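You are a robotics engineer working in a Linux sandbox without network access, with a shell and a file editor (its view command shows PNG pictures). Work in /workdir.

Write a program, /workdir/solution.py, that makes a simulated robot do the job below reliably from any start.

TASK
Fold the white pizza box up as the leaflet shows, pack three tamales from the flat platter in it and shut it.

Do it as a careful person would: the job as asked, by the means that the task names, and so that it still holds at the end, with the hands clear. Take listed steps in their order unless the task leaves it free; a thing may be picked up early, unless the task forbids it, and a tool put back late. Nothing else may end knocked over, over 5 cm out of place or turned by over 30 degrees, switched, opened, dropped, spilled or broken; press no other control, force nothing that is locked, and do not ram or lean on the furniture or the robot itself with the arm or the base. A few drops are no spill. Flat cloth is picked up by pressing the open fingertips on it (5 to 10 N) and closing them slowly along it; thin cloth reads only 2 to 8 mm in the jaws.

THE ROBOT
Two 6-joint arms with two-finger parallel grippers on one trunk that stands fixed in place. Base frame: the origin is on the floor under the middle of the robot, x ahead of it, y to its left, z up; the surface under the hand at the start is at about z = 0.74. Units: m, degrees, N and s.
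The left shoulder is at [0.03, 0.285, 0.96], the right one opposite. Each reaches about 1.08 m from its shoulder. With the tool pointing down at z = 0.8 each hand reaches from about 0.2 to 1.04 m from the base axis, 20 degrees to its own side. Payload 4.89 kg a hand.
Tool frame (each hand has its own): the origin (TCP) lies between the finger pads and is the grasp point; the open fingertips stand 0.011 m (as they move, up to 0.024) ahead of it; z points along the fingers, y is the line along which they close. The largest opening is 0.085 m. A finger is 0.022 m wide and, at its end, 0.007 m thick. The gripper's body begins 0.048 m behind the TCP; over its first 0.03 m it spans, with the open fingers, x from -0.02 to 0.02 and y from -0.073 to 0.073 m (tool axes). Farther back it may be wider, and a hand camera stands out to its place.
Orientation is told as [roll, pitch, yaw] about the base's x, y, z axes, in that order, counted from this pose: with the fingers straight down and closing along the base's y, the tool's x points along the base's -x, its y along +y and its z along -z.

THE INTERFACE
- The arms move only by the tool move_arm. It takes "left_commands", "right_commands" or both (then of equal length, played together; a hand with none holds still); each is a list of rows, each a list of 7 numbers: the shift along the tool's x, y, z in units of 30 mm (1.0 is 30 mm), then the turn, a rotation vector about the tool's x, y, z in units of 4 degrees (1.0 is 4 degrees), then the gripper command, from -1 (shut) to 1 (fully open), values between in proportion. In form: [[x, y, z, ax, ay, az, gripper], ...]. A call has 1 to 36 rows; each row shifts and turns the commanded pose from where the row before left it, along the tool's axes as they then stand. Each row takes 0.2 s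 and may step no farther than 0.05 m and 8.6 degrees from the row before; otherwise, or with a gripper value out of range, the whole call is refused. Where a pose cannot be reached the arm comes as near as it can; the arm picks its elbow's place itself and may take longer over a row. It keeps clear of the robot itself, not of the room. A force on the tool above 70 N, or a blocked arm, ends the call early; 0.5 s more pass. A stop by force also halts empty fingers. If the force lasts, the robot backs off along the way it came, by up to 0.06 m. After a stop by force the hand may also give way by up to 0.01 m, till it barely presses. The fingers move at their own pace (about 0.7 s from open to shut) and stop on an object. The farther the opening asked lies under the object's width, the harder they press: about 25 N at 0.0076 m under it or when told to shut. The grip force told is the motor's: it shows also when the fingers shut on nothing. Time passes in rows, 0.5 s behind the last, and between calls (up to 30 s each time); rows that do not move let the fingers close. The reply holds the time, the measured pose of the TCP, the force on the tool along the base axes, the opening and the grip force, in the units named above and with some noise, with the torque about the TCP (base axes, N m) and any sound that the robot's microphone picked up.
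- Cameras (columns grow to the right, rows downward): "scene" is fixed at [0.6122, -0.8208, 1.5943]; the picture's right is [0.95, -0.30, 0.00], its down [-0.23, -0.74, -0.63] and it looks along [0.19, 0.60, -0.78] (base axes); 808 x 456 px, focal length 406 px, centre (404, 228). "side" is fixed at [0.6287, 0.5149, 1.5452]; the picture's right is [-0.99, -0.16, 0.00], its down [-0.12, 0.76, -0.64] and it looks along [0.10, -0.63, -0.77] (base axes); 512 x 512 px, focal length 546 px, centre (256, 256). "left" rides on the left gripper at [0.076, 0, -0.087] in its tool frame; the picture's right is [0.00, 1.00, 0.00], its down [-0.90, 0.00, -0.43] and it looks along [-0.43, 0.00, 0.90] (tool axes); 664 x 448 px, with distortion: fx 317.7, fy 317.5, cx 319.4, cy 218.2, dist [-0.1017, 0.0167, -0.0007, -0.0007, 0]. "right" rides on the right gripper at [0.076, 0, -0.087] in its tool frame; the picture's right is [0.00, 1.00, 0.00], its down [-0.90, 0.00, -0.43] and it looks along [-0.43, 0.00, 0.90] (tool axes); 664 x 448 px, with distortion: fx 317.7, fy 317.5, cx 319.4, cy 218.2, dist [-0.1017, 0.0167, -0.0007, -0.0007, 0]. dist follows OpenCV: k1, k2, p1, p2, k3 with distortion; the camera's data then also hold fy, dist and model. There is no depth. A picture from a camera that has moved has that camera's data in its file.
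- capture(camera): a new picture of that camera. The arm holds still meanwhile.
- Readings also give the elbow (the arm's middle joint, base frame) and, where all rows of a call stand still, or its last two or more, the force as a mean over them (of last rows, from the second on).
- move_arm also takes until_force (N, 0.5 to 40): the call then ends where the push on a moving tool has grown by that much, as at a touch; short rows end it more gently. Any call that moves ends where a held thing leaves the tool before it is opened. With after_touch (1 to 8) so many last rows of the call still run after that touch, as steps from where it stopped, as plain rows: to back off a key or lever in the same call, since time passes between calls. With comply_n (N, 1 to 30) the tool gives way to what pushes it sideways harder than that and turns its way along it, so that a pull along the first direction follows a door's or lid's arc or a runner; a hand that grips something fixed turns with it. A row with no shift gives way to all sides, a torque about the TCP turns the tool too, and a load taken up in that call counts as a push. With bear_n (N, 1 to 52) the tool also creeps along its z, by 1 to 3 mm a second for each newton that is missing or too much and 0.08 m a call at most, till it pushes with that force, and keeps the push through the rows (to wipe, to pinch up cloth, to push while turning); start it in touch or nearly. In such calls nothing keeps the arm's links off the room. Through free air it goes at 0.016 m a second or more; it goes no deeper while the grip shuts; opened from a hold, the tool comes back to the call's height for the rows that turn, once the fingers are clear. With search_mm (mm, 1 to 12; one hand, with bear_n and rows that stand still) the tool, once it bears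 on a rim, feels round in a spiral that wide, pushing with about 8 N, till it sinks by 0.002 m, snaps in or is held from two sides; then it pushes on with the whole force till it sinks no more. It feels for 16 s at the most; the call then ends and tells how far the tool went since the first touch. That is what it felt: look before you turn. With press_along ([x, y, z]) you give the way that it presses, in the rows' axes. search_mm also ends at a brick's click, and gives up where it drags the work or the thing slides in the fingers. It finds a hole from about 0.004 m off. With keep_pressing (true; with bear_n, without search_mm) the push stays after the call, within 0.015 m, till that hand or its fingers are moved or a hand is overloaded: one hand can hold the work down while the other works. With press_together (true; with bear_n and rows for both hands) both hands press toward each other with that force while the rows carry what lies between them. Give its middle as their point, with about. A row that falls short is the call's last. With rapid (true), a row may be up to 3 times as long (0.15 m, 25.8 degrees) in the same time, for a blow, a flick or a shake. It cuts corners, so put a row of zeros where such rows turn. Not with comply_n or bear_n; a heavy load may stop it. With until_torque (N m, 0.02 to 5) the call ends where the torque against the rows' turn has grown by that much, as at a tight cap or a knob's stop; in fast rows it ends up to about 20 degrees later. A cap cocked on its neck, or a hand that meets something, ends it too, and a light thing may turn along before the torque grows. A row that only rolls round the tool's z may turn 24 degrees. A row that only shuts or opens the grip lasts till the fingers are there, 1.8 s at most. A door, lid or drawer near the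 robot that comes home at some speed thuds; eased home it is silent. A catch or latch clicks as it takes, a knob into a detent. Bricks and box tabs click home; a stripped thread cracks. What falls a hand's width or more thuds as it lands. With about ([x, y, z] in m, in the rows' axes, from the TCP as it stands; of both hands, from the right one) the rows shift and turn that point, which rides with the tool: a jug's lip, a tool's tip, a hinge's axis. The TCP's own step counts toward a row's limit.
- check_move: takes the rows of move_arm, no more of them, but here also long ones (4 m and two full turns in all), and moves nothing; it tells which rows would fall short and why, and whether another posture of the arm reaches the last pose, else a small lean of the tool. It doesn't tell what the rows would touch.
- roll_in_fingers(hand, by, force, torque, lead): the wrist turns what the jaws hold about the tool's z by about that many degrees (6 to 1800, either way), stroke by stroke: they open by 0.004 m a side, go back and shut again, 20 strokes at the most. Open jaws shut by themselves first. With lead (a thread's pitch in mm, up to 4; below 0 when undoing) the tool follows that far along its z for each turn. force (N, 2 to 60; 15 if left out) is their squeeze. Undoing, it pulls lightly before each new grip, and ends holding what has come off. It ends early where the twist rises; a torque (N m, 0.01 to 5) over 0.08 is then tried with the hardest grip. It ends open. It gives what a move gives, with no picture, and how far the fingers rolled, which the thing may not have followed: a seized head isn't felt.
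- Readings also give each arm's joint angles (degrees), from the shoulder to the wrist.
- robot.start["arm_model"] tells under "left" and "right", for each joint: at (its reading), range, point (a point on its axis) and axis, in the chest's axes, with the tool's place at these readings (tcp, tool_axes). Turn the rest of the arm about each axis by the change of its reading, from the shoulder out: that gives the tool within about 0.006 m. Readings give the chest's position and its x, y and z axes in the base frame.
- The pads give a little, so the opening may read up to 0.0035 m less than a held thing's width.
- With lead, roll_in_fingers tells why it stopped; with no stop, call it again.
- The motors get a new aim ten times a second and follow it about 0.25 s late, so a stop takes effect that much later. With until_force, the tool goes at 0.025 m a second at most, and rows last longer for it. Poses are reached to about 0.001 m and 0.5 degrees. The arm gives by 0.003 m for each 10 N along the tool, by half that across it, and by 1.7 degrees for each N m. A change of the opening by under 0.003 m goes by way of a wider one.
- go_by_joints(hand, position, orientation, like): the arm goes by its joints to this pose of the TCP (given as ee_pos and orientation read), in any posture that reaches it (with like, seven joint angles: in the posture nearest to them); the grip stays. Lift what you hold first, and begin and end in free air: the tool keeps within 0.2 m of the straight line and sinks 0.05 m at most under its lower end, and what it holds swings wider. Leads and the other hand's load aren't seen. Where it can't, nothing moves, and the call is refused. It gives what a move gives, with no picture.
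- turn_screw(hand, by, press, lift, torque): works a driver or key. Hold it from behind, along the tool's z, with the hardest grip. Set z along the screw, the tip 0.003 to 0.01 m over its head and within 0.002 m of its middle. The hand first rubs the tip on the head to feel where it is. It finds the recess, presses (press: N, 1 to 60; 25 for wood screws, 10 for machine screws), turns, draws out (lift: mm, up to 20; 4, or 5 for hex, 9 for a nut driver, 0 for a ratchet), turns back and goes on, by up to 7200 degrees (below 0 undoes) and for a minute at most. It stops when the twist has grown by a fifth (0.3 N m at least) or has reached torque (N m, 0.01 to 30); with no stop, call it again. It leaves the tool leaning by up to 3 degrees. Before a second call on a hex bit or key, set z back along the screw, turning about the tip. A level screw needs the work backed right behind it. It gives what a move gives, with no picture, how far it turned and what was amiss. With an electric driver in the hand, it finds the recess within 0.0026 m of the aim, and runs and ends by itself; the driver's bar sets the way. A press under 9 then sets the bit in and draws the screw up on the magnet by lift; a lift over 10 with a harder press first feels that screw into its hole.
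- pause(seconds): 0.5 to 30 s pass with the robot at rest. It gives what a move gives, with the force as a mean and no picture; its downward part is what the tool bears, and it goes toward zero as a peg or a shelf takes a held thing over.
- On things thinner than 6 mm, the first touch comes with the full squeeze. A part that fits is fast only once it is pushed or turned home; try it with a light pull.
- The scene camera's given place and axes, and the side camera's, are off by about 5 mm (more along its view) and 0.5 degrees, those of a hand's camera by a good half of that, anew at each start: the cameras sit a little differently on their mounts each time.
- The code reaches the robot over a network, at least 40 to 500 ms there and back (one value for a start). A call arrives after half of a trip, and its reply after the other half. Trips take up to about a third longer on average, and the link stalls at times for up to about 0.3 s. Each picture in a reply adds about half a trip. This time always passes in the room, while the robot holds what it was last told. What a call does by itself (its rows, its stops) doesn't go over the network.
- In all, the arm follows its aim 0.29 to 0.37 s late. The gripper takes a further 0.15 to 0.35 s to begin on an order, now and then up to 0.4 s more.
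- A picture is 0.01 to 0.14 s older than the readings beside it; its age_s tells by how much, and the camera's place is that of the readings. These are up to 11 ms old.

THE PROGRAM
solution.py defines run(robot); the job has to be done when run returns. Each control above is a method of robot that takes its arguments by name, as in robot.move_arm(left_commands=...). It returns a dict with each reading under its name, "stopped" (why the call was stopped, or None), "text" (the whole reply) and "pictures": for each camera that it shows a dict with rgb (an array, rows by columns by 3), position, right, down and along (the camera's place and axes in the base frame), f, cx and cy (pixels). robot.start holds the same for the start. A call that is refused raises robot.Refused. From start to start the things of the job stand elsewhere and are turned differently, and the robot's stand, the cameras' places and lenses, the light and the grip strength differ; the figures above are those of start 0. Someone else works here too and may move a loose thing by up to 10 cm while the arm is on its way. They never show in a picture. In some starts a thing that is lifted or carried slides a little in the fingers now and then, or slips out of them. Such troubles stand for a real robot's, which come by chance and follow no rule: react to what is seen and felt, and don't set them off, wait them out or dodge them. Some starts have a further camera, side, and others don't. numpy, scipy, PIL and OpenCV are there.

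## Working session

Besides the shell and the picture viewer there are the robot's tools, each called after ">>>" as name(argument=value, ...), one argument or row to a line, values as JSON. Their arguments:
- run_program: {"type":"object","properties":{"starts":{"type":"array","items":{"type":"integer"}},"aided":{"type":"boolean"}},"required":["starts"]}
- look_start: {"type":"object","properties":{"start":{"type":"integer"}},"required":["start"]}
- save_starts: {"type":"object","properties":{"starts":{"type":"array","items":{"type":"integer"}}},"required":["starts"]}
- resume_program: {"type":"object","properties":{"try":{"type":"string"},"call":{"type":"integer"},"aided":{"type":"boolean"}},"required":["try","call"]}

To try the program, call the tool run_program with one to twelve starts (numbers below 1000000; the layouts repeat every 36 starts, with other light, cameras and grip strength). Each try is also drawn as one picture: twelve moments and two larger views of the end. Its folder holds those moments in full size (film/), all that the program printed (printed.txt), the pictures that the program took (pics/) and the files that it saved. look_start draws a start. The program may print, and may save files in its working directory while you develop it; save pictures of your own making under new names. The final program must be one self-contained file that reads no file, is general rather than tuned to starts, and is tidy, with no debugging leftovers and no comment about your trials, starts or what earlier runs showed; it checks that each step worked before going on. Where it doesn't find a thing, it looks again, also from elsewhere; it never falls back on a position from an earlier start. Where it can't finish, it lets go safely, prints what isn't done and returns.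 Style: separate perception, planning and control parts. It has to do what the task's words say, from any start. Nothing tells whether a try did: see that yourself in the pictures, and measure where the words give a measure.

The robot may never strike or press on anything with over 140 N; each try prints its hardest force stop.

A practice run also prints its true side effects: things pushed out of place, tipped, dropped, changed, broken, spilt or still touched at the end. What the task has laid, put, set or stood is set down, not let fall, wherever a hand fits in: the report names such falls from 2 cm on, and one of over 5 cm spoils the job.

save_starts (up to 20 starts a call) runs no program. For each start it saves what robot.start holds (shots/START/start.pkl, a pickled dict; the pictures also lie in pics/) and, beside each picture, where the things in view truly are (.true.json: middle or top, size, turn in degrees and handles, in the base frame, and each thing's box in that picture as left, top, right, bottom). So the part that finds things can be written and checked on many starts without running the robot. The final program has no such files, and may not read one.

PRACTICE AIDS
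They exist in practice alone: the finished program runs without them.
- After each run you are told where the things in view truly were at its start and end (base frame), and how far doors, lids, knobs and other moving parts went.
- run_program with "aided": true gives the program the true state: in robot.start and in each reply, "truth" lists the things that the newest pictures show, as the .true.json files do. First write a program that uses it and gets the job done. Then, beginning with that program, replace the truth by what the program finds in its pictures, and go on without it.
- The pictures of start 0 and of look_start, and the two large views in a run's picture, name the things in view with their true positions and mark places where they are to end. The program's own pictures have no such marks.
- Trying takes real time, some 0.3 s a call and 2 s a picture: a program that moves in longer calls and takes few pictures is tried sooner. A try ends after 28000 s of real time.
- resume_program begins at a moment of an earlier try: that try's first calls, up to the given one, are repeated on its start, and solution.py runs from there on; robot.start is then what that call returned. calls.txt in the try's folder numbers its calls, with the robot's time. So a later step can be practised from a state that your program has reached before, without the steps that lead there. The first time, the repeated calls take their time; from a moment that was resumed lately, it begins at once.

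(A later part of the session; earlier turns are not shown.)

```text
truly, at the start (base frame, m): white pizza box middle [0.788, -0.103, 0.741], turned 143.0 degrees; tamale middle [0.722, 0.166, 0.759], turned -30.0 degrees; white pizza box inside top [0.787, -0.104, 0.743], turned 143.0 degrees; tamale middle [0.804, 0.292, 0.759], turned -29.0 degrees; tamale middle [0.763, 0.229, 0.759], turned -35.0 degrees; white pizza box back wall middle [0.716, -0.196, 0.741], turned to -0.0 degrees (shut 90.0, open 0.0); white pizza box lid middle [0.647, -0.286, 0.741], turned to -0.0 degrees (shut 90.0, open 0.0); white pizza box left lid wing middle [0.727, -0.351, 0.741], turned to 0.0 degrees (shut 90.0, open 0.0); white pizza box left back ear middle [0.806, -0.265, 0.741], turned to 0.0 degrees (shut 90.0, open 0.0); white pizza box right lid wing middle [0.563, -0.226, 0.741], turned to 0.0 degrees (shut 90.0, open 0.0); white pizza box right back ear middle [0.627, -0.127, 0.741], turned to 0.0 degrees (shut 90.0, open 0.0); white pizza box lid flap middle [0.581, -0.372, 0.741], turned to 0.0 degrees (shut 90.0, open 0.0); white pizza box left side middle [0.878, -0.171, 0.741], turned to -0.0 degrees (shut 90.0, open 0.0); flat platter middle [0.763, 0.229, 0.744], turned -33.0 degrees; white pizza box right side middle [0.698, -0.034, 0.741], turned to 0.0 degrees (shut 90.0, open 0.0); white pizza box front wall middle [0.86, -0.009, 0.741], turned to -0.0 degrees (shut 90.0, open 0.0)
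truly, at the end (base frame, m): white pizza box middle [0.72, -0.088, 0.741], turned 180.0 degrees; tamale middle [0.727, -0.042, 0.754], turned -1.0 degrees; white pizza box inside top [0.72, -0.09, 0.743], turned 180.0 degrees; tamale middle [0.728, -0.088, 0.754], turned -1.0 degrees; tamale middle [0.724, -0.147, 0.754], turned 0.0 degrees; white pizza box wall top middle [0.721, 0.0, 0.795], turned to 85.5 degrees (shut 90.0, open 0.0); white pizza box right back ear middle [0.662, -0.176, 0.768], turned to 89.5 degrees (shut 90.0, open 0.0); white pizza box back wall middle [0.719, -0.181, 0.768], turned to 87.7 degrees (shut 90.0, open 0.0); white pizza box right front ear middle [0.664, 0.001, 0.768], turned to 89.6 degrees (shut 90.0, open 0.0); white pizza box front wall middle [0.721, 0.004, 0.768], turned to 89.5 degrees (shut 90.0, open 0.0); white pizza box inner wall middle [0.721, -0.003, 0.769], turned to 93.7 degrees (shut 90.0, open 0.0); white pizza box lid flap middle [0.721, -0.008, 0.767], turned to 85.9 degrees (shut 90.0, open 0.0); white pizza box left back ear middle [0.777, -0.177, 0.768], turned to 89.7 degrees (shut 90.0, open 0.0); flat platter middle [0.763, 0.229, 0.744], turned -33.0 degrees; white pizza box lid middle [0.72, -0.095, 0.792], turned to 93.9 degrees (shut 90.0, open 0.0); white pizza box left front ear middle [0.778, 0.0, 0.768], turned to 89.6 degrees (shut 90.0, open 0.0)
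truly, parts that move: white pizza box back wall turns from 90 (shut) to 0 (open) degrees: -0 at the start, -1.1 to 90.5 on the way, 87.7 at the end; white pizza box lid turns from 90 (shut) to 0 (open) degrees: -0 at the start, -1.5 to 93.9 on the way, 93.9 at the end; white pizza box left lid wing turns from 90 (shut) to 0 (open) degrees: 0 at the start, 0 to 161.8 on the way, 94.2 at the end; white pizza box left back ear turns from 90 (shut) to 0 (open) degrees: 0 at the start, -29.3 to 159.8 on the way, 89.7 at the end; white pizza box right lid wing turns from 90 (shut) to 0 (open) degrees: 0 at the start, 0 to 160.7 on the way, 92.6 at the end; white pizza box right back ear turns from 90 (shut) to 0 (open) degrees: 0 at the start, -62.4 to 160.8 on the way, 89.5 at the end; white pizza box lid flap turns from 90 (shut) to 0 (open) degrees: 0 at the start, 0 to 106.5 on the way, 85.9 at the end; white pizza box left side turns from 90 (shut) to 0 (open) degrees: -0 at the start, -0 to 147.3 on the way, 89.5 at the end
Trouble in folding up the near side: stopped in row 8 (right hand): the force on the tool passed its limit at 70 N (the readings are from after the stop); the commanded pose is now the measured one
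The box is folded, packed and shut.

start 938: the program ran to its end; ended at 681 s after 329 calls; force stops 0; side effects: none; picture: runs/033_start938/film.png
truly, at the start (base frame, m): white pizza box middle [0.845, -0.123, 0.741], turned 146.0 degrees; tamale middle [0.917, 0.254, 0.759], turned 141.0 degrees; white pizza box inside top [0.844, -0.124, 0.743], turned 146.0 degrees; tamale middle [0.868, 0.198, 0.759], turned 136.0 degrees; tamale middle [0.818, 0.142, 0.759], turned 142.0 degrees; white pizza box right lid wing middle [0.629, -0.26, 0.741], turned to 0.0 degrees (shut 90.0, open 0.0); white pizza box right back ear middle [0.686, -0.157, 0.741], turned to 0.0 degrees (shut 90.0, open 0.0); white pizza box lid middle [0.716, -0.314, 0.741], turned to -0.0 degrees (shut 90.0, open 0.0); white pizza box back wall middle [0.779, -0.221, 0.741], turned to -0.0 degrees (shut 90.0, open 0.0); white pizza box lid flap middle [0.655, -0.404, 0.741], turned to 0.0 degrees (shut 90.0, open 0.0); white pizza box right side middle [0.752, -0.059, 0.741], turned to 0.0 degrees (shut 90.0, open 0.0); flat platter middle [0.868, 0.198, 0.744], turned 138.0 degrees; white pizza box left lid wing middle [0.799, -0.375, 0.741], turned to 0.0 degrees (shut 90.0, open 0.0); white pizza box left back ear middle [0.873, -0.284, 0.741], turned to 0.0 degrees (shut 90.0, open 0.0); white pizza box right front ear middle [0.818, 0.038, 0.741], turned to -0.0 degrees (shut 90.0, open 0.0); white pizza box left side middle [0.939, -0.186, 0.741], turned to -0.0 degrees (shut 90.0, open 0.0)
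truly, at the end (base frame, m): white pizza box middle [0.772, -0.091, 0.741], turned 180.0 degrees; tamale middle [0.773, -0.042, 0.754], turned -180.0 degrees; white pizza box inside top [0.772, -0.093, 0.743], turned 180.0 degrees; tamale middle [0.772, -0.095, 0.754], turned -180.0 degrees; tamale middle [0.773, -0.151, 0.754], turned 180.0 degrees; white pizza box right back ear middle [0.715, -0.179, 0.768], turned to 89.5 degrees (shut 90.0, open 0.0); white pizza box wall top middle [0.773, -0.002, 0.794], turned to 91.6 degrees (shut 90.0, open 0.0); white pizza box right front ear middle [0.716, -0.002, 0.768], turned to 89.6 degrees (shut 90.0, open 0.0); white pizza box back wall middle [0.772, -0.184, 0.768], turned to 87.7 degrees (shut 90.0, open 0.0); white pizza box front wall middle [0.773, 0.001, 0.768], turned to 89.5 degrees (shut 90.0, open 0.0); white pizza box inner wall middle [0.773, -0.006, 0.768], turned to 87.6 degrees (shut 90.0, open 0.0); white pizza box lid flap middle [0.773, -0.011, 0.768], turned to 86.0 degrees (shut 90.0, open 0.0); white pizza box lid middle [0.772, -0.098, 0.792], turned to 93.8 degrees (shut 90.0, open 0.0); white pizza box right lid wing middle [0.691, -0.095, 0.771], turned to 91.8 degrees (shut 90.0, open 0.0); white pizza box left back ear middle [0.829, -0.18, 0.768], turned to 89.5 degrees (shut 90.0, open 0.0); white pizza box right side middle [0.686, -0.091, 0.768], turned to 90.2 degrees (shut 90.0, open 0.0)
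truly, parts that move: white pizza box right lid wing turns from 90 (shut) to 0 (open) degrees: 0 at the start, 0 to 157.3 on the way, 91.8 at the end; white pizza box right back ear turns from 90 (shut) to 0 (open) degrees: 0 at the start, -60.3 to 157.5 on the way, 89.5 at the end; white pizza box lid turns from 90 (shut) to 0 (open) degrees: -0 at the start, -1.5 to 93.8 on the way, 93.8 at the end; white pizza box back wall turns from 90 (shut) to 0 (open) degrees: -0 at the start, -1.1 to 90.5 on the way, 87.7 at the end; white pizza box lid flap turns from 90 (shut) to 0 (open) degrees: 0 at the start, 0 to 110.1 on the way, 86 at the end; white pizza box right side turns from 90 (shut) to 0 (open) degrees: 0 at the start, 0 to 155.4 on the way, 90.2 at the end; white pizza box left lid wing turns from 90 (shut) to 0 (open) degrees: 0 at the start, 0 to 159 on the way, 92.5 at the end; white pizza box left back ear turns from 90 (shut) to 0 (open) degrees: 0 at the start, -27.9 to 159.5 on the way, 89.5 at the end
The box is folded, packed and shut.

start 965: the program ran to its end; ended at 668 s after 320 calls; force stops 0; side effects: none; picture: runs/033_start965/film.png
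truly, at the start (base frame, m): white pizza box middle [0.753, -0.199, 0.741], turned 0.0 degrees; tamale middle [0.956, 0.241, 0.759], turned 88.0 degrees; white pizza box inside top [0.753, -0.197, 0.743], turned 0.0 degrees; tamale middle [0.881, 0.248, 0.759], turned 83.0 degrees; tamale middle [0.806, 0.256, 0.759], turned 89.0 degrees; white pizza box left side middle [0.64, -0.199, 0.741], turned to -0.0 degrees (shut 90.0, open 0.0); white pizza box left front ear middle [0.64, -0.316, 0.741], turned to -0.0 degrees (shut 90.0, open 0.0); white pizza box left back ear middle [0.641, -0.081, 0.741], turned to 0.0 degrees (shut 90.0, open 0.0); white pizza box front wall middle [0.753, -0.317, 0.741], turned to -0.0 degrees (shut 90.0, open 0.0); white pizza box wall top middle [0.753, -0.347, 0.741], turned to -0.0 degrees (shut 90.0, open 0.0); flat platter middle [0.881, 0.248, 0.744], turned 85.0 degrees; white pizza box back wall middle [0.754, -0.081, 0.741], turned to -0.0 degrees (shut 90.0, open 0.0); white pizza box inner wall middle [0.753, -0.377, 0.741], turned to -0.0 degrees (shut 90.0, open 0.0); white pizza box lid flap middle [0.755, 0.141, 0.741], turned to 0.0 degrees (shut 90.0, open 0.0); white pizza box right side middle [0.867, -0.199, 0.741], turned to 0.0 degrees (shut 90.0, open 0.0); white pizza box right front ear middle [0.866, -0.317, 0.741], turned to -0.0 degrees (shut 90.0, open 0.0)
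truly, at the end (base frame, m): white pizza box middle [0.718, -0.232, 0.741], turned 0.0 degrees; tamale middle [0.718, -0.276, 0.754], turned -178.0 degrees; white pizza box inside top [0.718, -0.23, 0.743], turned 0.0 degrees; tamale middle [0.718, -0.228, 0.754], turned -179.0 degrees; tamale middle [0.717, -0.172, 0.754], turned -180.0 degrees; white pizza box wall top middle [0.719, -0.32, 0.795], turned to 84.6 degrees (shut 90.0, open 0.0); white pizza box left front ear middle [0.661, -0.32, 0.768], turned to 89.6 degrees (shut 90.0, open 0.0); white pizza box front wall middle [0.719, -0.323, 0.768], turned to 89.5 degrees (shut 90.0, open 0.0); white pizza box inner wall middle [0.719, -0.316, 0.769], turned to 94.6 degrees (shut 90.0, open 0.0); white pizza box lid flap middle [0.719, -0.312, 0.767], turned to 85.7 degrees (shut 90.0, open 0.0); white pizza box lid middle [0.718, -0.225, 0.792], turned to 94.1 degrees (shut 90.0, open 0.0); white pizza box right front ear middle [0.776, -0.32, 0.768], turned to 89.6 degrees (shut 90.0, open 0.0); white pizza box left lid wing middle [0.637, -0.228, 0.771], turned to 92.2 degrees (shut 90.0, open 0.0); white pizza box left side middle [0.632, -0.232, 0.768], turned to 89.6 degrees (shut 90.0, open 0.0); white pizza box right lid wing middle [0.799, -0.227, 0.771], turned to 92.8 degrees (shut 90.0, open 0.0); white pizza box right side middle [0.805, -0.231, 0.768], turned to 89.6 degrees (shut 90.0, open 0.0)
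truly, parts that move: white pizza box left side turns from 90 (shut) to 0 (open) degrees: -0 at the start, -0 to 148.9 on the way, 89.6 at the end; white pizza box left front ear turns from 90 (shut) to 0 (open) degrees: -0 at the start, -36.2 to 159.1 on the way, 89.6 at the end; white pizza box left back ear turns from 90 (shut) to 0 (open) degrees: 0 at the start, -36.1 to 158.5 on the way, 89.7 at the end; white pizza box front wall turns from 90 (shut) to 0 (open) degrees: -0 at the start, -0 to 90 on the way, 89.5 at the end; white pizza box wall top turns from 90 (shut) to 0 (open) degrees: -0 at the start, -0 to 91.7 on the way, 84.6 at the end; white pizza box back wall turns from 90 (shut) to 0 (open) degrees: -0 at the start, -1.6 to 90.5 on the way, 87.7 at the end; white pizza box inner wall turns from 90 (shut) to 0 (open) degrees: -0 at the start, -1.6 to 109 on the way, 94.6 at the end; white pizza box lid flap turns from 90 (shut) to 0 (open) degrees: 0 at the start, 0 to 106.1 on the way, 85.7 at the end
The box is folded, packed and shut.

start 972: the program ran to its end; ended at 626 s after 311 calls; force stops 0; side effects: none; picture: runs/033_start972/film.png
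truly, at the start (base frame, m): white pizza box middle [0.751, -0.257, 0.741], turned -171.0 degrees; tamale middle [0.725, 0.111, 0.759], turned 137.0 degrees; white pizza box inside top [0.751, -0.258, 0.743], turned -171.0 degrees; tamale middle [0.835, 0.214, 0.759], turned 136.0 degrees; tamale middle [0.78, 0.162, 0.759], turned 131.0 degrees; white pizza box right side middle [0.639, -0.274, 0.741], turned to 0.0 degrees (shut 90.0, open 0.0); white pizza box right front ear middle [0.621, -0.158, 0.741], turned to -0.0 degrees (shut 90.0, open 0.0); white pizza box right back ear middle [0.657, -0.39, 0.741], turned to 0.0 degrees (shut 90.0, open 0.0); white pizza box front wall middle [0.733, -0.14, 0.741], turned to -0.0 degrees (shut 90.0, open 0.0); white pizza box wall top middle [0.728, -0.11, 0.741], turned to -0.0 degrees (shut 90.0, open 0.0); white pizza box back wall middle [0.769, -0.373, 0.741], turned to -0.0 degrees (shut 90.0, open 0.0); flat platter middle [0.78, 0.162, 0.744], turned 133.0 degrees; white pizza box inner wall middle [0.724, -0.081, 0.741], turned to -0.0 degrees (shut 90.0, open 0.0); white pizza box right lid wing middle [0.685, -0.504, 0.741], turned to 0.0 degrees (shut 90.0, open 0.0); white pizza box left side middle [0.863, -0.239, 0.741], turned to 0.0 degrees (shut 90.0, open 0.0); white pizza box left front ear middle [0.845, -0.123, 0.741], turned to -0.0 degrees (shut 90.0, open 0.0)
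truly, at the end (base frame, m): white pizza box middle [0.669, -0.112, 0.741], turned 180.0 degrees; tamale middle [0.671, -0.066, 0.754], turned 178.0 degrees; white pizza box inside top [0.669, -0.114, 0.743], turned 180.0 degrees; tamale middle [0.671, -0.114, 0.754], turned 180.0 degrees; tamale middle [0.67, -0.171, 0.754], turned 180.0 degrees; white pizza box back wall middle [0.669, -0.205, 0.768], turned to 87.7 degrees (shut 90.0, open 0.0); white pizza box right back ear middle [0.612, -0.2, 0.768], turned to 89.6 degrees (shut 90.0, open 0.0); white pizza box wall top middle [0.67, -0.024, 0.795], turned to 88.5 degrees (shut 90.0, open 0.0); white pizza box left back ear middle [0.726, -0.201, 0.768], turned to 89.5 degrees (shut 90.0, open 0.0); white pizza box lid middle [0.669, -0.119, 0.792], turned to 94.2 degrees (shut 90.0, open 0.0); white pizza box front wall middle [0.67, -0.02, 0.768], turned to 89.5 degrees (shut 90.0, open 0.0); flat platter middle [0.78, 0.162, 0.744], turned 133.0 degrees; white pizza box inner wall middle [0.67, -0.028, 0.769], turned to 90.7 degrees (shut 90.0, open 0.0); white pizza box right front ear middle [0.612, -0.024, 0.768], turned to 89.6 degrees (shut 90.0, open 0.0); white pizza box lid flap middle [0.67, -0.032, 0.767], turned to 85.6 degrees (shut 90.0, open 0.0); white pizza box left front ear middle [0.727, -0.024, 0.768], turned to 89.6 degrees (shut 90.0, open 0.0)
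truly, parts that move: white pizza box right side turns from 90 (shut) to 0 (open) degrees: 0 at the start, 0 to 153.9 on the way, 89.8 at the end; white pizza box right front ear turns from 90 (shut) to 0 (open) degrees: -0 at the start, -55.3 to 158.3 on the way, 89.6 at the end; white pizza box right back ear turns from 90 (shut) to 0 (open) degrees: 0 at the start, -55.3 to 164.3 on the way, 89.6 at the end; white pizza box front wall turns from 90 (shut) to 0 (open) degrees: -0 at the start, -0 to 90 on the way, 89.5 at the end; white pizza box wall top turns from 90 (shut) to 0 (open) degrees: -0 at the start, -0 to 91.9 on the way, 88.5 at the end; white pizza box back wall turns from 90 (shut) to 0 (open) degrees: -0 at the start, -0.7 to 90.5 on the way, 87.7 at the end; white pizza box inner wall turns from 90 (shut) to 0 (open) degrees: -0 at the start, -0.3 to 109.5 on the way, 90.7 at the end; white pizza box right lid wing turns from 90 (shut) to 0 (open) degrees: 0 at the start, 0 to 164.4 on the way, 92.3 at the end
The box is folded, packed and shut.
```

```bash
cd /workdir; wc -l src/*.py; ls runs | tail -40; cat runs/033_start861/printed.txt | tail -40
```

```text
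  107 src/a_geometry.py
  108 src/b_box.py
  335 src/c_perception.py
  274 src/d_planning.py
  147 src/e_control.py
  521 src/f_job.py
 1492 total
029_start1
029_start2
029_start29
029_start5
030_start16
030_start3
030_start38
030_start65
031_start10
031_start117
031_start12
031_start155
031_start40
031_start6
031_start79
031_start8
032_start193
032_start230
032_start267
032_start305
032_start342
032_start379
032_start416
032_start453
032_start490
032_start527
032_start564
032_start601
033_start638
033_start675
033_start712
033_start750
033_start787
033_start824
033_start861
033_start898
033_start935
033_start938
033_start965
033_start972
Trouble in packing the third tamale: a finger met something on the way down
Trouble in packing the third tamale: a finger met something on the way down
The box is folded, packed and shut.
```

```bash
cd /workdir; cat src/f_job.py
```

```text
# ========================================================================= the job

SINGLE, DOUBLE = (1.5, 5.5), (7.0, 13.0)  # what the jaws read on one layer of card and on the rolled wall
LOCKED = {"front": 90, "top": 92, "inner": 88, **{name: 90 for name in PANELS if name[0] in ("side", "ear")}}
FRONT_ANYHOW = [{"front": a, "top": c, "inner": c} for a in range(0, 93, 4) for c in range(0, 91, 10)]
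LID_LOW = [{"back": b, "lid": a} for b in range(0, 40, 3) for a in range(0, 41, 8)]
LID_ANYHOW = LID_LOW + [{"back": b, "lid": a} for b in range(40, 91, 7) for a in range(0, 97, 4)]


class Job:
    """The steps of the job.  Each one looks before it acts, checks what it did and can be taken again."""

    ATTEMPTS = 5

    def __init__(self, robot):
        self.robot = robot
        self.arms = Arms(robot)
        self.eyes = Eyes(robot, self.arms)
        self.is_surveyed = self.is_locked = False
        self.carried = None

    @property
    def plan(self):
        return Plan(self.eyes.box.frame)

    def angle(self, name):
        return self.eyes.box.angles[name]

    def steps(self):
        return [
            ("finding the box", self.survey),
            ("folding up the near side", lambda: self.fold(("side", self.plan.near), 161, 81)),
            ("folding up the far side", lambda: self.fold(("side", -self.plan.near), 161, 81)),
            ("folding in the back ears", lambda: self.fold_ears(1, 160, 86)),
            ("folding in the front ears", lambda: self.fold_ears(-1, 159, 83)),
            ("locking the front wall", self.lock_front),
            ("folding up the near wing", lambda: self.fold(("wing", self.plan.near), 165, 90)),
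            ("folding up the far wing", lambda: self.fold(("wing", -self.plan.near), 165, 90)),
            ("folding up the flap", lambda: self.fold("flap", 92, 38)),
            ("packing the first tamale", lambda: self.pack(1)),
            ("packing the second tamale", lambda: self.pack(2)),
            ("packing the third tamale", lambda: self.pack(3)),
            ("shutting the box", self.shut),
        ]

    def do(self):
        """Returns the steps that aren't done."""
        steps = self.steps()
        for number, (words, step) in enumerate(steps):
            if not self.persist(words, step):
                return [words for words, _ in steps[number:]]
        return []

    def persist(self, words, step):
        for attempt in range(self.ATTEMPTS):
            try:
                if attempt:
                    self.let_go()
                    if self.is_surveyed:
                        self.look_over()
                    else:
                        self.arms.travel(overview(attempt))
                elif not self.is_surveyed:
                    self.arms.travel(overview())
                step()
                return True
            except (Trouble, self.robot.Refused, ValueError) as trouble:
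                print(f"Trouble in {words}: {trouble}")
        return False

    def let_go(self):
        """Lays down what is carried and takes the hands clear; the one that holds the light card down goes last."""
        arms = self.arms
        for hand in HANDS:
            arms.adopt(hand)
        if self.carried and arms.opening("left") > 25:
            grip, self.carried = self.carried, None
            arms.go("left", arms.raised("left", 25), grip.taking(HOVER, 0), step=20)
            self.lower(lambda z: grip.taking(z, 0))
            self.release()
        self.carried = None
        pinching = [hand for hand in HANDS if arms.aim[hand][2] + 1.5 < arms.opening(hand)]
        for hand in sorted(HANDS, key=lambda hand: (hand not in pinching, hand not in arms.last_moved)):
            if hand in pinching:
                arms.go(hand, *[(*arms.aim[hand][:2], 56)] * 4)
            if arms.aim[hand][0][2] < NOMINAL_HEIGHT + 0.26:
                arms.go(hand, backed_off(hand, arms.aim[hand]), step=15)
        arms.move({hand: way_out(hand, arms.aim[hand]) for hand in HANDS})

    # ---- looking

    def survey(self):
        """Finds the blank and the table's edge and height, and learns where the cameras sit."""
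        arms, eyes = self.arms, self.eyes
        views = eyes.discover()
        arms.travel(side_views(eyes.box.frame.point((0, 80, 0)), 380))
        views += eyes.take()
        eyes.calibrate(views)
        plan = self.plan

        def feeler(z):
            return plan.frame.hand(20 * plan.near, 60 * plan.near, z, camera=plan.homeward)

        arms.travel({"left": plan.holder("left", -50 * plan.near, -28 * plan.near)(HOVER), "right": feeler(HOVER)})
        views += eyes.take()
        eyes.calibrate(views)
        arms.go("right", feeler(16), step=20)
        if not arms.go("right", feeler(-15), step=1.2, until_force=4):
            raise Trouble("the table isn't felt")
        height = arms.measured("right")[0][2] - tip_ahead(0) - CARD / 1000
        arms.go("right", feeler(HOVER))
        eyes.calibrate(views + eyes.take(), height)
        self.is_surveyed = True

    def look(self):
        """Finds the box anew from where the hands are; it must lie about where they expect it."""
        before = self.eyes.box.frame
        self.eyes.track(self.eyes.take())
        if not before.is_near(self.eyes.box.frame, 15, 5):
            raise Trouble("the box has moved")

    def look_over(self, first=0):
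        """Finds box and platter from above, if need be from elsewhere; returns the views."""
        eyes = self.eyes
        for number in range(first, first + 3):
            self.arms.travel(overview(number, eyes.box.frame.origin[1]))
            views = eyes.take()
            try:
                eyes.track(views, **({"reach": 240, "swing": 70} if number > first else {}))
            except Trouble:
                continue
            eyes.platter = find_platter(views, eyes.height, eyes.edge)
            return views
        raise Trouble("the box isn't found")

    # ---- placing the box

    def place_box(self):
        """Brings the box to where it is worked on, unless it lies there.  A flat blank need only come near."""
        eyes = self.eyes
        is_flat = self.angle(("side", self.plan.near)) < 65
        for number in range(3 if is_flat else 5):
            goal = work_place(eyes.box.frame, eyes.edge, eyes.platter, self.is_locked)
            if eyes.box.frame.is_near(goal, *((60, 15) if is_flat else (16, 4))):
                return
            if number == 0 and not self.is_locked:
                goal = next_stop(eyes.box.frame, goal, eyes.platter)
            (self.drag_box if is_flat else self.carry_box)(goal)
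        if not is_flat:
            raise Trouble("the box doesn't come to its place")

    def drag_box(self, goal):
        """Slides the flat blank under two pressing hands; it lags behind them."""
        arms, eyes = self.arms, self.eyes
        arms.travel({hand: holder(HOVER) for hand, holder in self.plan.draggers(eyes.edge, goal).items()})
        self.look()
        start = eyes.box.frame
        end = start.toward(goal, 1.15, 1.25)
        holders = self.plan.draggers(eyes.edge, end)
        count = int(max(np.linalg.norm(start.local(end.origin)) / 8, abs(wrap(end.yaw - start.yaw)) / 2)) + 1
        frames = [start.toward(end, t) for t in np.arange(1, count + 1) / count]
        arms.descend({hand: holder(10) for hand, holder in holders.items()})
        arms.move({hand: [holder(-6)] for hand, holder in holders.items()}, step=4)
        eyes.expect(frame=start.toward(goal, 0.8))
        arms.move({hand: [holder(-6, frame) for frame in frames + [end]] for hand, holder in holders.items()})
        arms.move({hand: [holder(10, end), holder(HOVER, end)] for hand, holder in holders.items()})
        eyes.track(eyes.take())

    def carry_box(self, goal):
        """Slides the box along by its front wall or, while that isn't locked, by its near side."""
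        hand, astride, thickness = (self.plan.front_hand, Plan.astride_front, DOUBLE) if self.is_locked else \
                                   ("right", Plan.astride_side, SINGLE)
        self.arms.travel({hand: astride(self.plan, 36, HOVER + 20), OTHER[hand]: self.plan.parked(OTHER[hand])})
        self.look()
        self.arms.descend({hand: astride(self.plan, 36, 29)})
        self.pinch({hand: (astride(self.plan, 0, 29), thickness)})
        self.slide_box(goal, hand, astride, 29)

    def slide_box(self, goal, hand, astride, z):
        """Takes the wall that the hand holds to its place and lets it go."""
        start, plan = self.eyes.box.frame, Plan(goal)
        self.eyes.expect(frame=goal, unsure=self.eyes.unsure)
        self.arms.move({hand: [astride(Plan(start.toward(goal, t)), 0, z) for t in np.linspace(0.1, 1, 10)],
                        OTHER[hand]: [plan.parked(OTHER[hand])]}, step=12)
        self.arms.go(hand, *[astride(plan, 36, z)] * 4, astride(plan, 36, HOVER + 30))
        self.eyes.track(self.eyes.take())

    def pinch(self, grips):
        """Shuts the hands; each must then hold card of about the thickness given."""
        self.arms.move({hand: [pose] * 4 for hand, (pose, _) in grips.items()})
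        for hand, (_, (thinnest, thickest)) in grips.items():
            if not thinnest < self.arms.opening(hand) < thickest:
                raise Trouble(f"the {hand} hand holds {self.arms.opening(hand):.0f} mm, which isn't the card")

    # ---- folding

    def curl(self):
        """How far the inner wall is bent against the front wall."""
        return self.angle("top") + self.angle("inner")

    def is_lifted(self, panel):
        return self.angle(panel) + (panel == "front") * self.curl() / 2 >= 9

    def lift_edge(self, panel):
        """Holds the card down and lifts a panel's edge till a finger fits under it."""
        arms, fold = self.arms, Fold(self.plan, panel)
        arms.travel({fold.holding: fold.holder(HOVER), fold.pusher: fold.beside(HOVER)})
        self.look()
        fold = Fold(self.plan, panel)
        arms.descend({fold.holding: fold.holder(10), fold.pusher: fold.beside(50 if self.is_lifted(panel) else 12)})
        arms.press(fold.holding, fold.holder, 26)
        for _ in range(4):
            if self.is_lifted(panel):
                return
            fold = Fold(self.plan, panel)
            lift, release = fold.lift_way(self.eyes.edge)
            self.eyes.expect(unsure=[sweep(panel, 0, 60)])
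            arms.go(fold.pusher, fold.beside(12), step=25, exact=True)
            arms.go(fold.pusher, *lift, step=4 if panel == "front" else 3)
            arms.go(fold.pusher, *release, step=25)
            self.look()
        raise Trouble("the edge doesn't lift")

    def fold(self, panel, peak, least):
        """Folds a panel over so far that it springs back to `least` degrees or more."""
        arms = self.arms
        self.place_box()
        for extra in (0, 4, 7):
            if self.angle(panel) >= least:
                return
            self.lift_edge(panel)
            fold = Fold(self.plan, panel)
            there, back = fold.fold_way(peak + extra)
            ears = {name: -15 for name, (parent, *_) in PANELS.items() if parent == panel}
            self.eyes.expect({panel: least + 4, **ears}, [sweep(panel, 0, 120)])
            arms.go(fold.pusher, *there)
            arms.wait(1 if panel == "flap" else 5 + extra)
            arms.go(fold.pusher, *back)
            arms.go(fold.holding, fold.holder(8), fold.holder(HOVER))
            self.look()
        if self.angle(panel) < least - 4:
            raise Trouble(f"it springs back to {self.angle(panel):.0f} degrees")

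    def fold_ears(self, end, peak, least):
        """Folds the two ears of an end in; one that stood out would jam the wall that comes up behind it."""
        for side in (self.plan.near, -self.plan.near):
            ear = ("ear", side, end)
            for extra in (0, 4, 7):
                if self.angle(ear) < least:
                    self.place_box()
                    self.fold_ear(side, end, peak + extra)
            if self.angle(ear) < least - 8:
                raise Trouble(f"an ear springs back to {self.angle(ear):.0f} degrees")

    def fold_ear(self, side, end, peak):
        arms, ear = self.arms, ("ear", side, end)
        pusher, holding = self.plan.hand_at(end), self.plan.hand_at(-end)
        arms.travel({holding: self.plan.holder(holding, -15 * end, -24 * end)(HOVER),
                     pusher: self.plan.ear_way(side, end, peak)[0][0]})
        self.look()
        holder = self.plan.holder(holding, -15 * end, -24 * end)
        there, back = self.plan.ear_way(side, end, peak)
        arms.descend({holding: holder(10), pusher: there[1]})
        arms.press(holding, holder, 20)
        self.eyes.expect({ear: 90}, [sweep(ear, -30, 100)])
        arms.go(pusher, *there[2:], step=30)
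        arms.wait(4)
        arms.go(pusher, *back)
        arms.go(holding, holder(8), holder(HOVER))
        self.look()

    def lock_front(self):
        """Raises the front wall, rolls it over the ears and presses its tabs into their slots."""
        if self.angle("front") < 80:
            self.place_box()
            self.lift_edge("front")
            approach, rise, upright, roll = self.plan.front_way(min(90, self.curl()) if self.curl() > 25 else 0)
            self.eyes.expect(unsure=[FRONT_ANYHOW])
            for poses, step in ((approach, 45), (rise, 15), (upright, 2), (roll, 4)):
                self.arms.go(self.plan.front_hand, *poses, step=step)
            self.eyes.expect({**LOCKED, "front": 88, "top": 97, "inner": 40})
            try:
                self.eyes.track(self.eyes.take())
            finally:
                self.eyes.expect(LOCKED, [FRONT_ANYHOW])
            z = self.seat_tabs()
            goal = work_place(self.eyes.box.frame, self.eyes.edge, self.eyes.platter, True)
            self.slide_box(goal, self.plan.front_hand, Plan.astride_front, z)
        if self.angle("front") < 80:
            raise Trouble("the front wall springs open")
        self.eyes.expect(LOCKED)
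        self.eyes.fixed, self.is_locked = set(LOCKED), True

    def squeeze_wall(self):
        """Pinches the rolled wall shut, rising a little so that its tabs slide along the floor to their slots."""
        closing = [grip for grip in ((26, 18), (22, 19.5), (18, 21), (14, 22.5), (10, 24), (4, 24)) for _ in range(2)]
        grips = [(36, 24), (34, 19), (30, 17), (30, 17), *closing]
        for _ in range(3):
            self.arms.go(self.plan.front_hand, *(self.plan.astride_front(*grip) for grip in grips), step=4)
            if self.arms.opening(self.plan.front_hand) < 12:
                break
        if self.arms.opening(self.plan.front_hand) < 7:
            raise Trouble("the front wall isn't rolled over")

    def seat_tabs(self):
        """Presses the pinched wall down till both tabs click and its top is square; returns the height of the pinch."""
        arms, plan = self.arms, self.plan
        front, presser = plan.front_hand, plan.lid_hand
        arms.clicks = 0
        arms.ease(presser)
        for _ in range(3):
            self.squeeze_wall()
            arms.go(presser, arms.raised(presser, 10), step=10)
            arms.go(presser, plan.over_front(95, 15))
            arms.go(presser, plan.over_front(80), plan.over_front(68), exact=True)
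            for top, z in ((52, 24), (45, 21), (39, 18), (33, 15)):
                is_home = arms.clicks >= 2
                arms.move({presser: [plan.over_front(top)], front: [plan.astride_front(7, z)]}, {presser: 2, front: 1})
                if is_home and top < 40:
                    break
            arms.go(presser, plan.over_front(68), step=8)
            arms.go(presser, plan.over_front(90), plan.over_front(110, 40))
            if arms.clicks >= 2:
                break
        return z + 1

    # ---- packing

    def pack(self, count):
        """Lays tamales in the box till `count` of them lie side by side in it."""
        for _ in range(5):
            free, tamale = self.take_stock(count)
            if tamale is None:
                return
            v = min(free, key=lambda v: abs(v - self.plan.frame.local(tamale.origin)[1]) if self.is_inside(tamale) else v)
            self.lay(self.pick(tamale, v), v)
        raise Trouble("the tamales don't come to lie in their places")

    def is_inside(self, tamale):
        return np.all(np.abs(self.plan.frame.local(tamale.origin)[:2]) < SIDE_HINGE)

    def take_stock(self, count):
        """The free slots and the tamale to take next; None if enough are packed."""
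        for number in range(3):
            views = self.look_over(number)
            before = self.eyes.box.frame
            self.place_box()
            if self.eyes.box.frame is not before:
                views = self.look_over(number)
            free, others = list(TAMALE_SLOTS), []
            for tamale in find_tamales(views, self.eyes.box, self.eyes.edge):
                u, v, _ = self.plan.frame.local(tamale.origin)
                slot = min(TAMALE_SLOTS, key=lambda slot: abs(slot - v))
                if slot in free and abs(u) < 15 and abs(v - slot) < 12 and abs(wrap(2 * (tamale.yaw - self.plan.frame.yaw))) < 24:
                    free.remove(slot)
                else:
                    others.append(tamale)
            if not free or len(TAMALE_SLOTS) - len(free) >= count and not any(map(self.is_inside, others)):
                return free, None
            if others:
                return free, min(others, key=lambda tamale: np.linalg.norm(self.plan.frame.local(tamale.origin)))
        raise Trouble("no tamale is seen")

    def sight(self, grip):
        """Where the tamale that the left hand is over now lies."""
        eyes, aimed = self.eyes, grip.tamale
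        seen = find_tamales(eyes.take(["left"]), eyes.box, eyes.edge, aimed.origin)
        if not seen:
            raise Trouble("the tamale isn't seen from near")
        tamale = min(seen, key=lambda other: np.linalg.norm(other.origin - aimed.origin))
        return Frame(tamale.origin, aimed.yaw + wrap(2 * (tamale.yaw - aimed.yaw)) / 2)

    def pick(self, tamale, v):
        """Comes over the tamale in two stages, with a look at each, and lifts it; returns the grip."""
        arms, slot = self.arms, self.plan.slot(v)
        opening = 47 if self.is_inside(tamale) else 60
        for _ in range(4):
            grip = Grip(tamale, slot)
            arms.travel({"left": grip.taking(HOVER, opening), "right": self.plan.parked("right")})
            tamale = self.sight(grip)
            if tamale.is_near(grip.tamale, 10, 8):
                grip = Grip(tamale, slot)
                arms.go("left", grip.taking(HOVER, opening), grip.taking(55, opening), step=15, exact=True)
                tamale = self.sight(grip)
                if tamale.is_near(grip.tamale, 12, 10):
                    break
                arms.go("left", grip.taking(HOVER, opening))
        else:
            raise Trouble("the tamale isn't where the hand comes")
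        if arms.go("left", grip.taking(10.5, opening), step=4, until_force=6):
            raise Trouble("a finger met something on the way down")
        self.carried = grip
        arms.go("left", *[grip.taking(10.5, 0)] * 4)
        if not 30 < arms.opening("left") < 46:
            raise Trouble("the tamale isn't in the fingers")
        arms.go("left", grip.taking(HOVER, 0), step=15, carrying=True)
        return grip

    def lay(self, grip, v):
        arms = self.arms
        arms.go("left", grip.laying(self.plan.slot(v), HOVER, 0), step=25, carrying=True)
        self.look()
        slot = self.plan.slot(v)
        arms.go("left", grip.laying(slot, HOVER, 0), grip.laying(slot, HOVER - 10, 0), step=5, exact=True, carrying=True)
        if self.lower(lambda z: grip.laying(slot, z, 0)) > 25:
            raise Trouble("the tamale rests on something")
        self.carried = None
        self.release()

    def lower(self, pose_at):
        """Lowers the tamale till it rests; returns the height at which it does."""
        arms = self.arms
        if not arms.go("left", pose_at(20), step=5, until_force=5, carrying=True):
            arms.go("left", pose_at(-4), step=2, until_force=4, carrying=True)
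        return 1000 * (arms.measured("left")[0] - pose_at(0)[0])[2]

    def release(self):
        arms = self.arms
        position, axes, _ = arms.aim["left"]
        arms.go("left", *[(position, axes, arms.opening("left") + 7)] * 4)
        arms.go("left", arms.raised("left", 30), step=6)
        arms.go("left", arms.raised("left", 45))

    # ---- shutting

    def is_shut(self):
        return self.angle("back") > 80 and self.angle("back") + self.angle("lid") > 174

    def shut(self):
        if self.is_shut():
            return
        if self.angle("back") < 80 or self.angle("lid") < 76:
            self.place_box()
            self.raise_lid()
            self.tuck_flap()
        for _ in range(2):
            self.press_lid()
            if self.is_shut():
                return
            if self.angle("lid") < 76:
                break
        raise Trouble("the lid doesn't stay shut")

    def raise_lid(self):
        """Holds the front wall and, by the near wing, creases the back wall so that a finger gets under the lid."""
        arms, front, hand = self.arms, self.plan.front_hand, self.plan.lid_hand
        is_low = self.angle("back") < 14
        arms.travel({front: self.plan.astride_front(40, 90, -30),
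                     hand: self.plan.astride_wing(self.angle("back"), self.angle("lid"), 40, 90) if is_low else self.plan.behind(380, 260)})
        self.look()
        plan, back, lid = self.plan, self.angle("back"), self.angle("lid")
        grips = {front: (plan.astride_front(0, 29, -30), DOUBLE)}
        if is_low:
            grips[hand] = (plan.astride_wing(back, lid, 0), SINGLE)
        arms.descend({holding: (*pose[:2], 40) for holding, (pose, _) in grips.items()})
        self.pinch(grips)
        if is_low:
            self.eyes.expect({"back": 20, "lid": 0}, [LID_LOW])
            arms.go(hand, *(plan.astride_wing(a, lid * (72 - a) / (72 - back), 0) for a in np.linspace(back, 72, 19)), step=12)
            arms.go(hand, *(plan.astride_wing(a, 0, 0) for a in range(66, 33, -6)), *[plan.astride_wing(34, 0, 40)] * 4,
                    plan.astride_wing(34, 0, 40, 70), step=30)
            self.look()
            if self.angle("back") < 14:
                raise Trouble("the back wall doesn't come up")
            arms.go(hand, plan.behind(300, 230))

    def tuck_flap(self):
        """Swings the lid over, and bends its flap in behind the front wall while the back wall is backed."""
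        arms, plan, bent = self.arms, self.plan, np.clip(self.angle("lid"), 0, 55)
        front, lid = plan.front_hand, plan.lid_hand

        def over(angles):
            return [plan.on_lid(90, a, 160 - a / 2) for a in np.maximum(angles, bent)]

        self.eyes.expect(unsure=[LID_ANYHOW])
        arms.go(lid, plan.behind(380, 140), plan.behind(380, 60), plan.behind(335, 30))
        arms.go(lid, *(plan.on_lid(a, bent, 150 + a / 9 - bent / 2) for a in range(12, 91, 6)), step=25)
        arms.go(lid, *over((5, 10)), step=15)
        arms.go(front, *[plan.astride_front(36, 29, -30)] * 3, plan.astride_front(36, 66, -30, -92),
                plan.astride_front(36, 80, -30, -170), plan.on_flap(58, 50, -70))
        arms.go(lid, *over(range(15, 61, 3)), step=15)
        self.eyes.expect({"back": 90, "lid": 60})
        try:
            self.look()
        finally:
            self.eyes.expect(unsure=[LID_ANYHOW])
        plan = self.plan
        arms.go(front, plan.on_flap(60, 50, -40, 30), plan.on_flap(60, 50, 0, 20), plan.on_flap(60, 50), step=20, exact=True)
        arms.go(front, plan.on_flap(62, 58), step=3)
        arms.go(lid, arms.raised(lid, 25), plan.backstop(40, 110), plan.backstop(30), plan.backstop(0), step=30, exact=True)
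        arms.go(front, *(plan.on_flap(np.interp(a, (58, 85, 104), (62, 68, 71)), a, (a - 58) / 11.5)
                         for a in np.linspace(58, 104, 9)[1:]), plan.on_flap(79, 104, 4), step=3)
        if np.linalg.norm(arms.force(front)) > 15:
            raise Trouble("the lid jams")
        arms.go(lid, plan.backstop(30), plan.backstop(30, 100))

    def press_lid(self):
        arms, plan = self.arms, self.plan
        front, lid = plan.front_hand, plan.lid_hand
        self.eyes.expect({"back": 90, "lid": 92, "flap": 88}, [LID_ANYHOW])
        arms.go(lid, plan.on_lid(90, 60, 120), plan.on_lid(90, 76, 120), step=30, exact=True)
        arms.go(lid, plan.on_lid(90, 80, 120), step=2)
        if arms.aim[front][0][2] < self.eyes.height + 0.13:
            arms.go(front, plan.on_flap(79, 104, -15), plan.on_flap(79, 104, -50, 30), step=10)
        arms.go(lid, plan.on_lid(90, 86, 120), plan.on_lid(90, 92, 120), step=3)
        arms.go(lid, arms.raised(lid, 10), arms.raised(lid, 100), step=20)
        arms.travel(side_views(plan.frame.origin, 240))
        arms.wait(3)
        self.look()


def run(robot):
    job = Job(robot)
    undone = job.do()
    try:
        job.let_go()
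    except (Trouble, robot.Refused) as trouble:
        print(f"Trouble in taking the hands clear: {trouble}")
    print("Not done: " + "; ".join(undone) if undone else "The box is folded, packed and shut.")
```

```bash
cd /workdir; ls runs/033_start861; wc -l runs/033_start861/log.txt; grep -n -i -E "trouble|sight|tamale" runs/033_start861/log.txt | cut -c1-260 | tail -60
```

```text
calls.txt
film
film.png
log.txt
look_003.pkl
look_017.pkl
look_024.pkl
look_027.pkl
look_036.pkl
look_042.pkl
look_045.pkl
look_052.pkl
look_055.pkl
look_064.pkl
look_070.pkl
look_073.pkl
look_082.pkl
look_085.pkl
look_094.pkl
look_097.pkl
look_106.pkl
look_109.pkl
look_119.pkl
look_122.pkl
look_132.pkl
look_138.pkl
look_144.pkl
look_161.pkl
look_164.pkl
look_174.pkl
look_180.pkl
look_183.pkl
look_192.pkl
look_198.pkl
look_201.pkl
look_211.pkl
look_217.pkl
look_220.pkl
look_231.pkl
look_241.pkl
look_244.pkl
look_255.pkl
look_265.pkl
look_268.pkl
look_279.pkl
look_289.pkl
look_301.pkl
look_304.pkl
look_315.pkl
look_318.pkl
look_321.pkl
look_327.pkl
look_335.pkl
look_351.pkl
moves.txt
pics
printed.txt
solution.py
97 runs/033_start861/log.txt
49:#217 496s == packing the first tamale
51:#220 502s tamales 783,270,55[0, 0, 0] 843,226,50[-2, 0, 0] 901,179,56[-1, 0, 0]
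52:#222 511s tamales 900,178,57[0, -1, -1] 783,270,54[0, 0, 1]
53:#225 518s tamales 900,178,57[0, -1, -1] 784,270,53[-1, 1, 2]
57:#241 550s tamales 783,271,55[0, -1, 0] 676,-41,-0[-4, 0, 0] 842,226,49[-2, -1, 1]
58:#241 550s == packing the second tamale
60:#244 557s tamales 783,271,55[-1, -1, 0] 676,-41,-0[-4, 0, 0] 842,226,50[-1, -1, 0]
61:#246 565s tamales 842,225,50[0, -1, 0] 786,274,53[-5, 0, 2]
62:#249 571s tamales 842,225,50[-1, -1, 0]
66:#265 604s tamales 783,271,55[-1, -1, 0] 676,-39,-1[-4, 0, 1] 674,-89,-1[-4, 0, 1]
67:#265 604s == packing the third tamale
69:#268 611s tamales 783,271,55[0, -1, 0] 674,-89,-0[-4, 0, 0] 675,-39,-1[-3, 0, 1]
70:#270 621s tamales 782,270,55[0, -1, 0]
71:#273 626s tamales 782,270,56[1, -1, -1]
75:#289 660s tamales 672,-139,-0[-1, -1, 0] 673,-77,-1[-2, -4, 2] 675,-35,-1[-3, -4, 1]
76:#291 670s tamales 671,-80,-2[-1, -1, 3] 677,-139,-0[-6, -1, 0]
77:#294 676s tamales 672,-79,-1[-2, -2, 2]
79:#295 681s TROUBLE a finger met something on the way down | 670,-81,180 inner=89 top=90 S-=89 S+=89 front=90 E--=90 E+-=90 E-+=90 E++=92 flap=52
81:#301 691s == packing the third tamale
83:#304 693s tamales 673,-139,0[-2, -1, 0] 673,-77,-2[-3, -4, 3] 675,-35,-1[-3, -4, 1]
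84:#306 701s tamales 673,-79,-0[-3, -2, 1]
85:#308 705s tamales 671,-80,-2[-1, -1, 3]
87:#309 709s TROUBLE a finger met something on the way down | 670,-81,180 inner=89 top=90 S-=89 front=90 S+=89 E--=90 E+-=90 E-+=90 E++=92 flap=52
89:#315 720s == packing the third tamale
91:#318 723s tamales 673,-138,-0[-2, -2, 0] 672,-77,-1[-2, -4, 2] 675,-35,-1[-3, -4, 1]
```

```bash
cd /workdir; cat dev/hook.py; cat mv.sh
```

```text
# ---- development hooks (not part of the final program)
import pickle, traceback
SH={'right side':('side',1),'left side':('side',-1),'right front ear':('ear',1,-1),'left front ear':('ear',-1,-1),'right back ear':('ear',1,1),'left back ear':('ear',-1,1),'front wall':'front','wall top':'top','inner wall':'inner','back wall':'back','lid':'lid','right lid wing':('wing',1),'left lid wing':('wing',-1),'lid flap':'flap'}
PIV={'right side':(86.5,0),'left side':(-86.5,0),'front wall':(0,-91.6),'back wall':(0,91.6)}
ECHO=False; NCALL=[0]; TRUTH={}; NOW=[0]; SAVE=True
def nm(n): return n if isinstance(n,str) else n[0][0].upper()+''.join('+' if k>0 else '-' for k in n[1:])
def log(*a):
    s=f'#{NCALL[0]} {NOW[0]:.0f}s '+' '.join(map(str,a))
    if ECHO: print(s)
    else: open('log.txt','a').write(s+'\n')
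def true_frame():
    T={k[16:]:t for k,t in TRUTH.items() if k.startswith('white pizza box')}
    if '' not in T: return None
    a=[(0,0)]+[uv for n,uv in PIV.items() if n in T]; b=[T['']['centre'][:2]]+[T[n]['pivot'][:2] for n in PIV if n in T]
    a=np.array(a)/1000; b=np.array(b); y0=np.radians(T['']['yaw'])
    H=(a-a.mean(0)).T@(b-b.mean(0))+0.01*np.array([[np.cos(y0),np.sin(y0)],[0,0]])
    y=np.arctan2(H[0,1]-H[1,0],H[0,0]+H[1,1]); R=np.array([[np.cos(y),-np.sin(y)],[np.sin(y),np.cos(y)]])
    return Frame([*(b.mean(0)-R@a.mean(0)),0.74],np.degrees(y))
def true_angles(): return {SH[k[16:]]:t['now'] for k,t in TRUTH.items() if k[16:] in SH}
def state():
    f=true_frame(); return (f'{f.origin[0]*1000:.0f},{f.origin[1]*1000:.0f},{f.yaw:.0f} ' if f else '')+' '.join(f'{nm(n)}={a:.0f}' for n,a in true_angles().items() if abs(a)>1.5)
class Spy:
    def __init__(s,r): s._r=r; s.start=r.start; s.Refused=r.Refused
    def __getattr__(s,k):
        def f(**kw):
            r=getattr(s._r,k)(**kw); NCALL[0]+=1; NOW[0]=r.get('time_s',NOW[0])
            if k!='capture' or kw['camera']=='left': TRUTH.clear()
            for i,t in enumerate(r.get('truth',[])): TRUTH[t['name']+(str(np.round(t['centre'],2)) if t['name']=='tamale' else '')]=t
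            ex={a:b for a,b in r.items() if isinstance(b,(str,list)) and b and not a.startswith(('left_','right_','chest','text','truth','left joints','right joints','taken'))}
            if ex: log(str(ex)[:200])
            if k!='capture' and not ECHO:
                g=lambda h:f"{np.round(np.array(r[h+'_ee_pos'])*1000).astype(int).tolist()} F{np.round(r[h+'_ft_force']).astype(int).tolist()} o{r[h+'_opening']*1000:.1f}"
                tm=[(*np.round(np.array(t['centre'])*1000).astype(int).tolist(),t['yaw'],t.get('tilt')) for t in r.get('truth',[]) if t['name']=='tamale']
                open('moves.txt','a').write(f"#{NCALL[0]} {NOW[0]:.0f}s L{g('left')} R{g('right')} {state()} {tm}\n")
            return r
        return f
_locate=locate_box
def locate_box(views,box,loose=(),unsure=(),**kw):
    f=_locate(views,box,loose,unsure,**kw); T=true_frame(); ta=true_angles(); un={n for c in unsure for n in c[0]}
    e=np.round([*T.local(f.box.frame.origin)[:2],wrap(f.box.frame.yaw-T.yaw)],1).tolist() if T else ''
    o=f.box.frame
    log(f'look {o.origin[0]*1000:.0f},{o.origin[1]*1000:.0f},{wrap(o.yaw):.0f} err{e} n{f.found} s{f.share:.2f} d{f.doubt:.1f}',' '.join(f"{nm(n)}={a:.0f}"+(f'({ta[n]:.0f})' if n in ta else '') for n,a in f.box.angles.items() if n in un or abs(ta.get(n,a)-a)>4))
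    if SAVE:
        vs=[({**v.picture,'rgb':cv2.imencode('.png',v.picture['rgb'])[1]},v.lens.error,v.lens.tint,v.opening) for v in views]
        pickle.dump((vs,(box.frame.origin,box.frame.yaw,box.angles),list(loose),list(unsure),kw,(o.origin,o.yaw,f.box.angles),dict(TRUTH)),open(f'look_{NCALL[0]:03d}.pkl','wb'))
    return f
_cal=Eyes.calibrate
def cal(s,views,height=None):
    _cal(s,views,height); T=true_frame(); log('cal',np.round([*T.local(s.box.frame.origin),wrap(s.box.frame.yaw-T.yaw)],1) if T else s.box.frame.origin,s.edge,[l.error.round(1).tolist() for l in s.lenses.values()])
Eyes.calibrate=cal
_ft=find_tamales
def find_tamales(views,box,edge,around=None):
    out=_ft(views,box,edge,around); tr=[t for t in TRUTH.values() if t['name']=='tamale']; o=[]
    for t in out:
        k=min(tr,key=lambda a:np.hypot(*(t.origin[:2]-a['centre'][:2])),default=None)
        o.append(f"{t.origin[0]*1000:.0f},{t.origin[1]*1000:.0f},{t.yaw:.0f}"+(str(np.round([*t.local(k['centre'])[:2],wrap(2*(k['yaw']-t.yaw))/2]).astype(int).tolist()) if k else ''))
    log('tamales',*o); return out
find_tamales.__name__='ft'
_persist=Job.persist
def persist(s,words,step):
    def st():
        log('==',words)
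        try: step()
        except Trouble as e: log('TROUBLE',e,'|',state()); raise
    return _persist(s,words,st)
Job.persist=persist
_run=run
def run(robot):
    try: _run(Spy(robot))
    except Exception: log(traceback.format_exc()); print('CRASH')
    log('END',state())
#!/bin/bash
awk -v a=$2 -v b=$3 '{n=substr($1,2)+0} n>=a&&n<=b' runs/$1/moves.txt | sed -E 's/\[\(.*//; s/ \[\]$//; s/(S[+-]|front)=(89|90) //g' | cut -c1-${4:-190}
```

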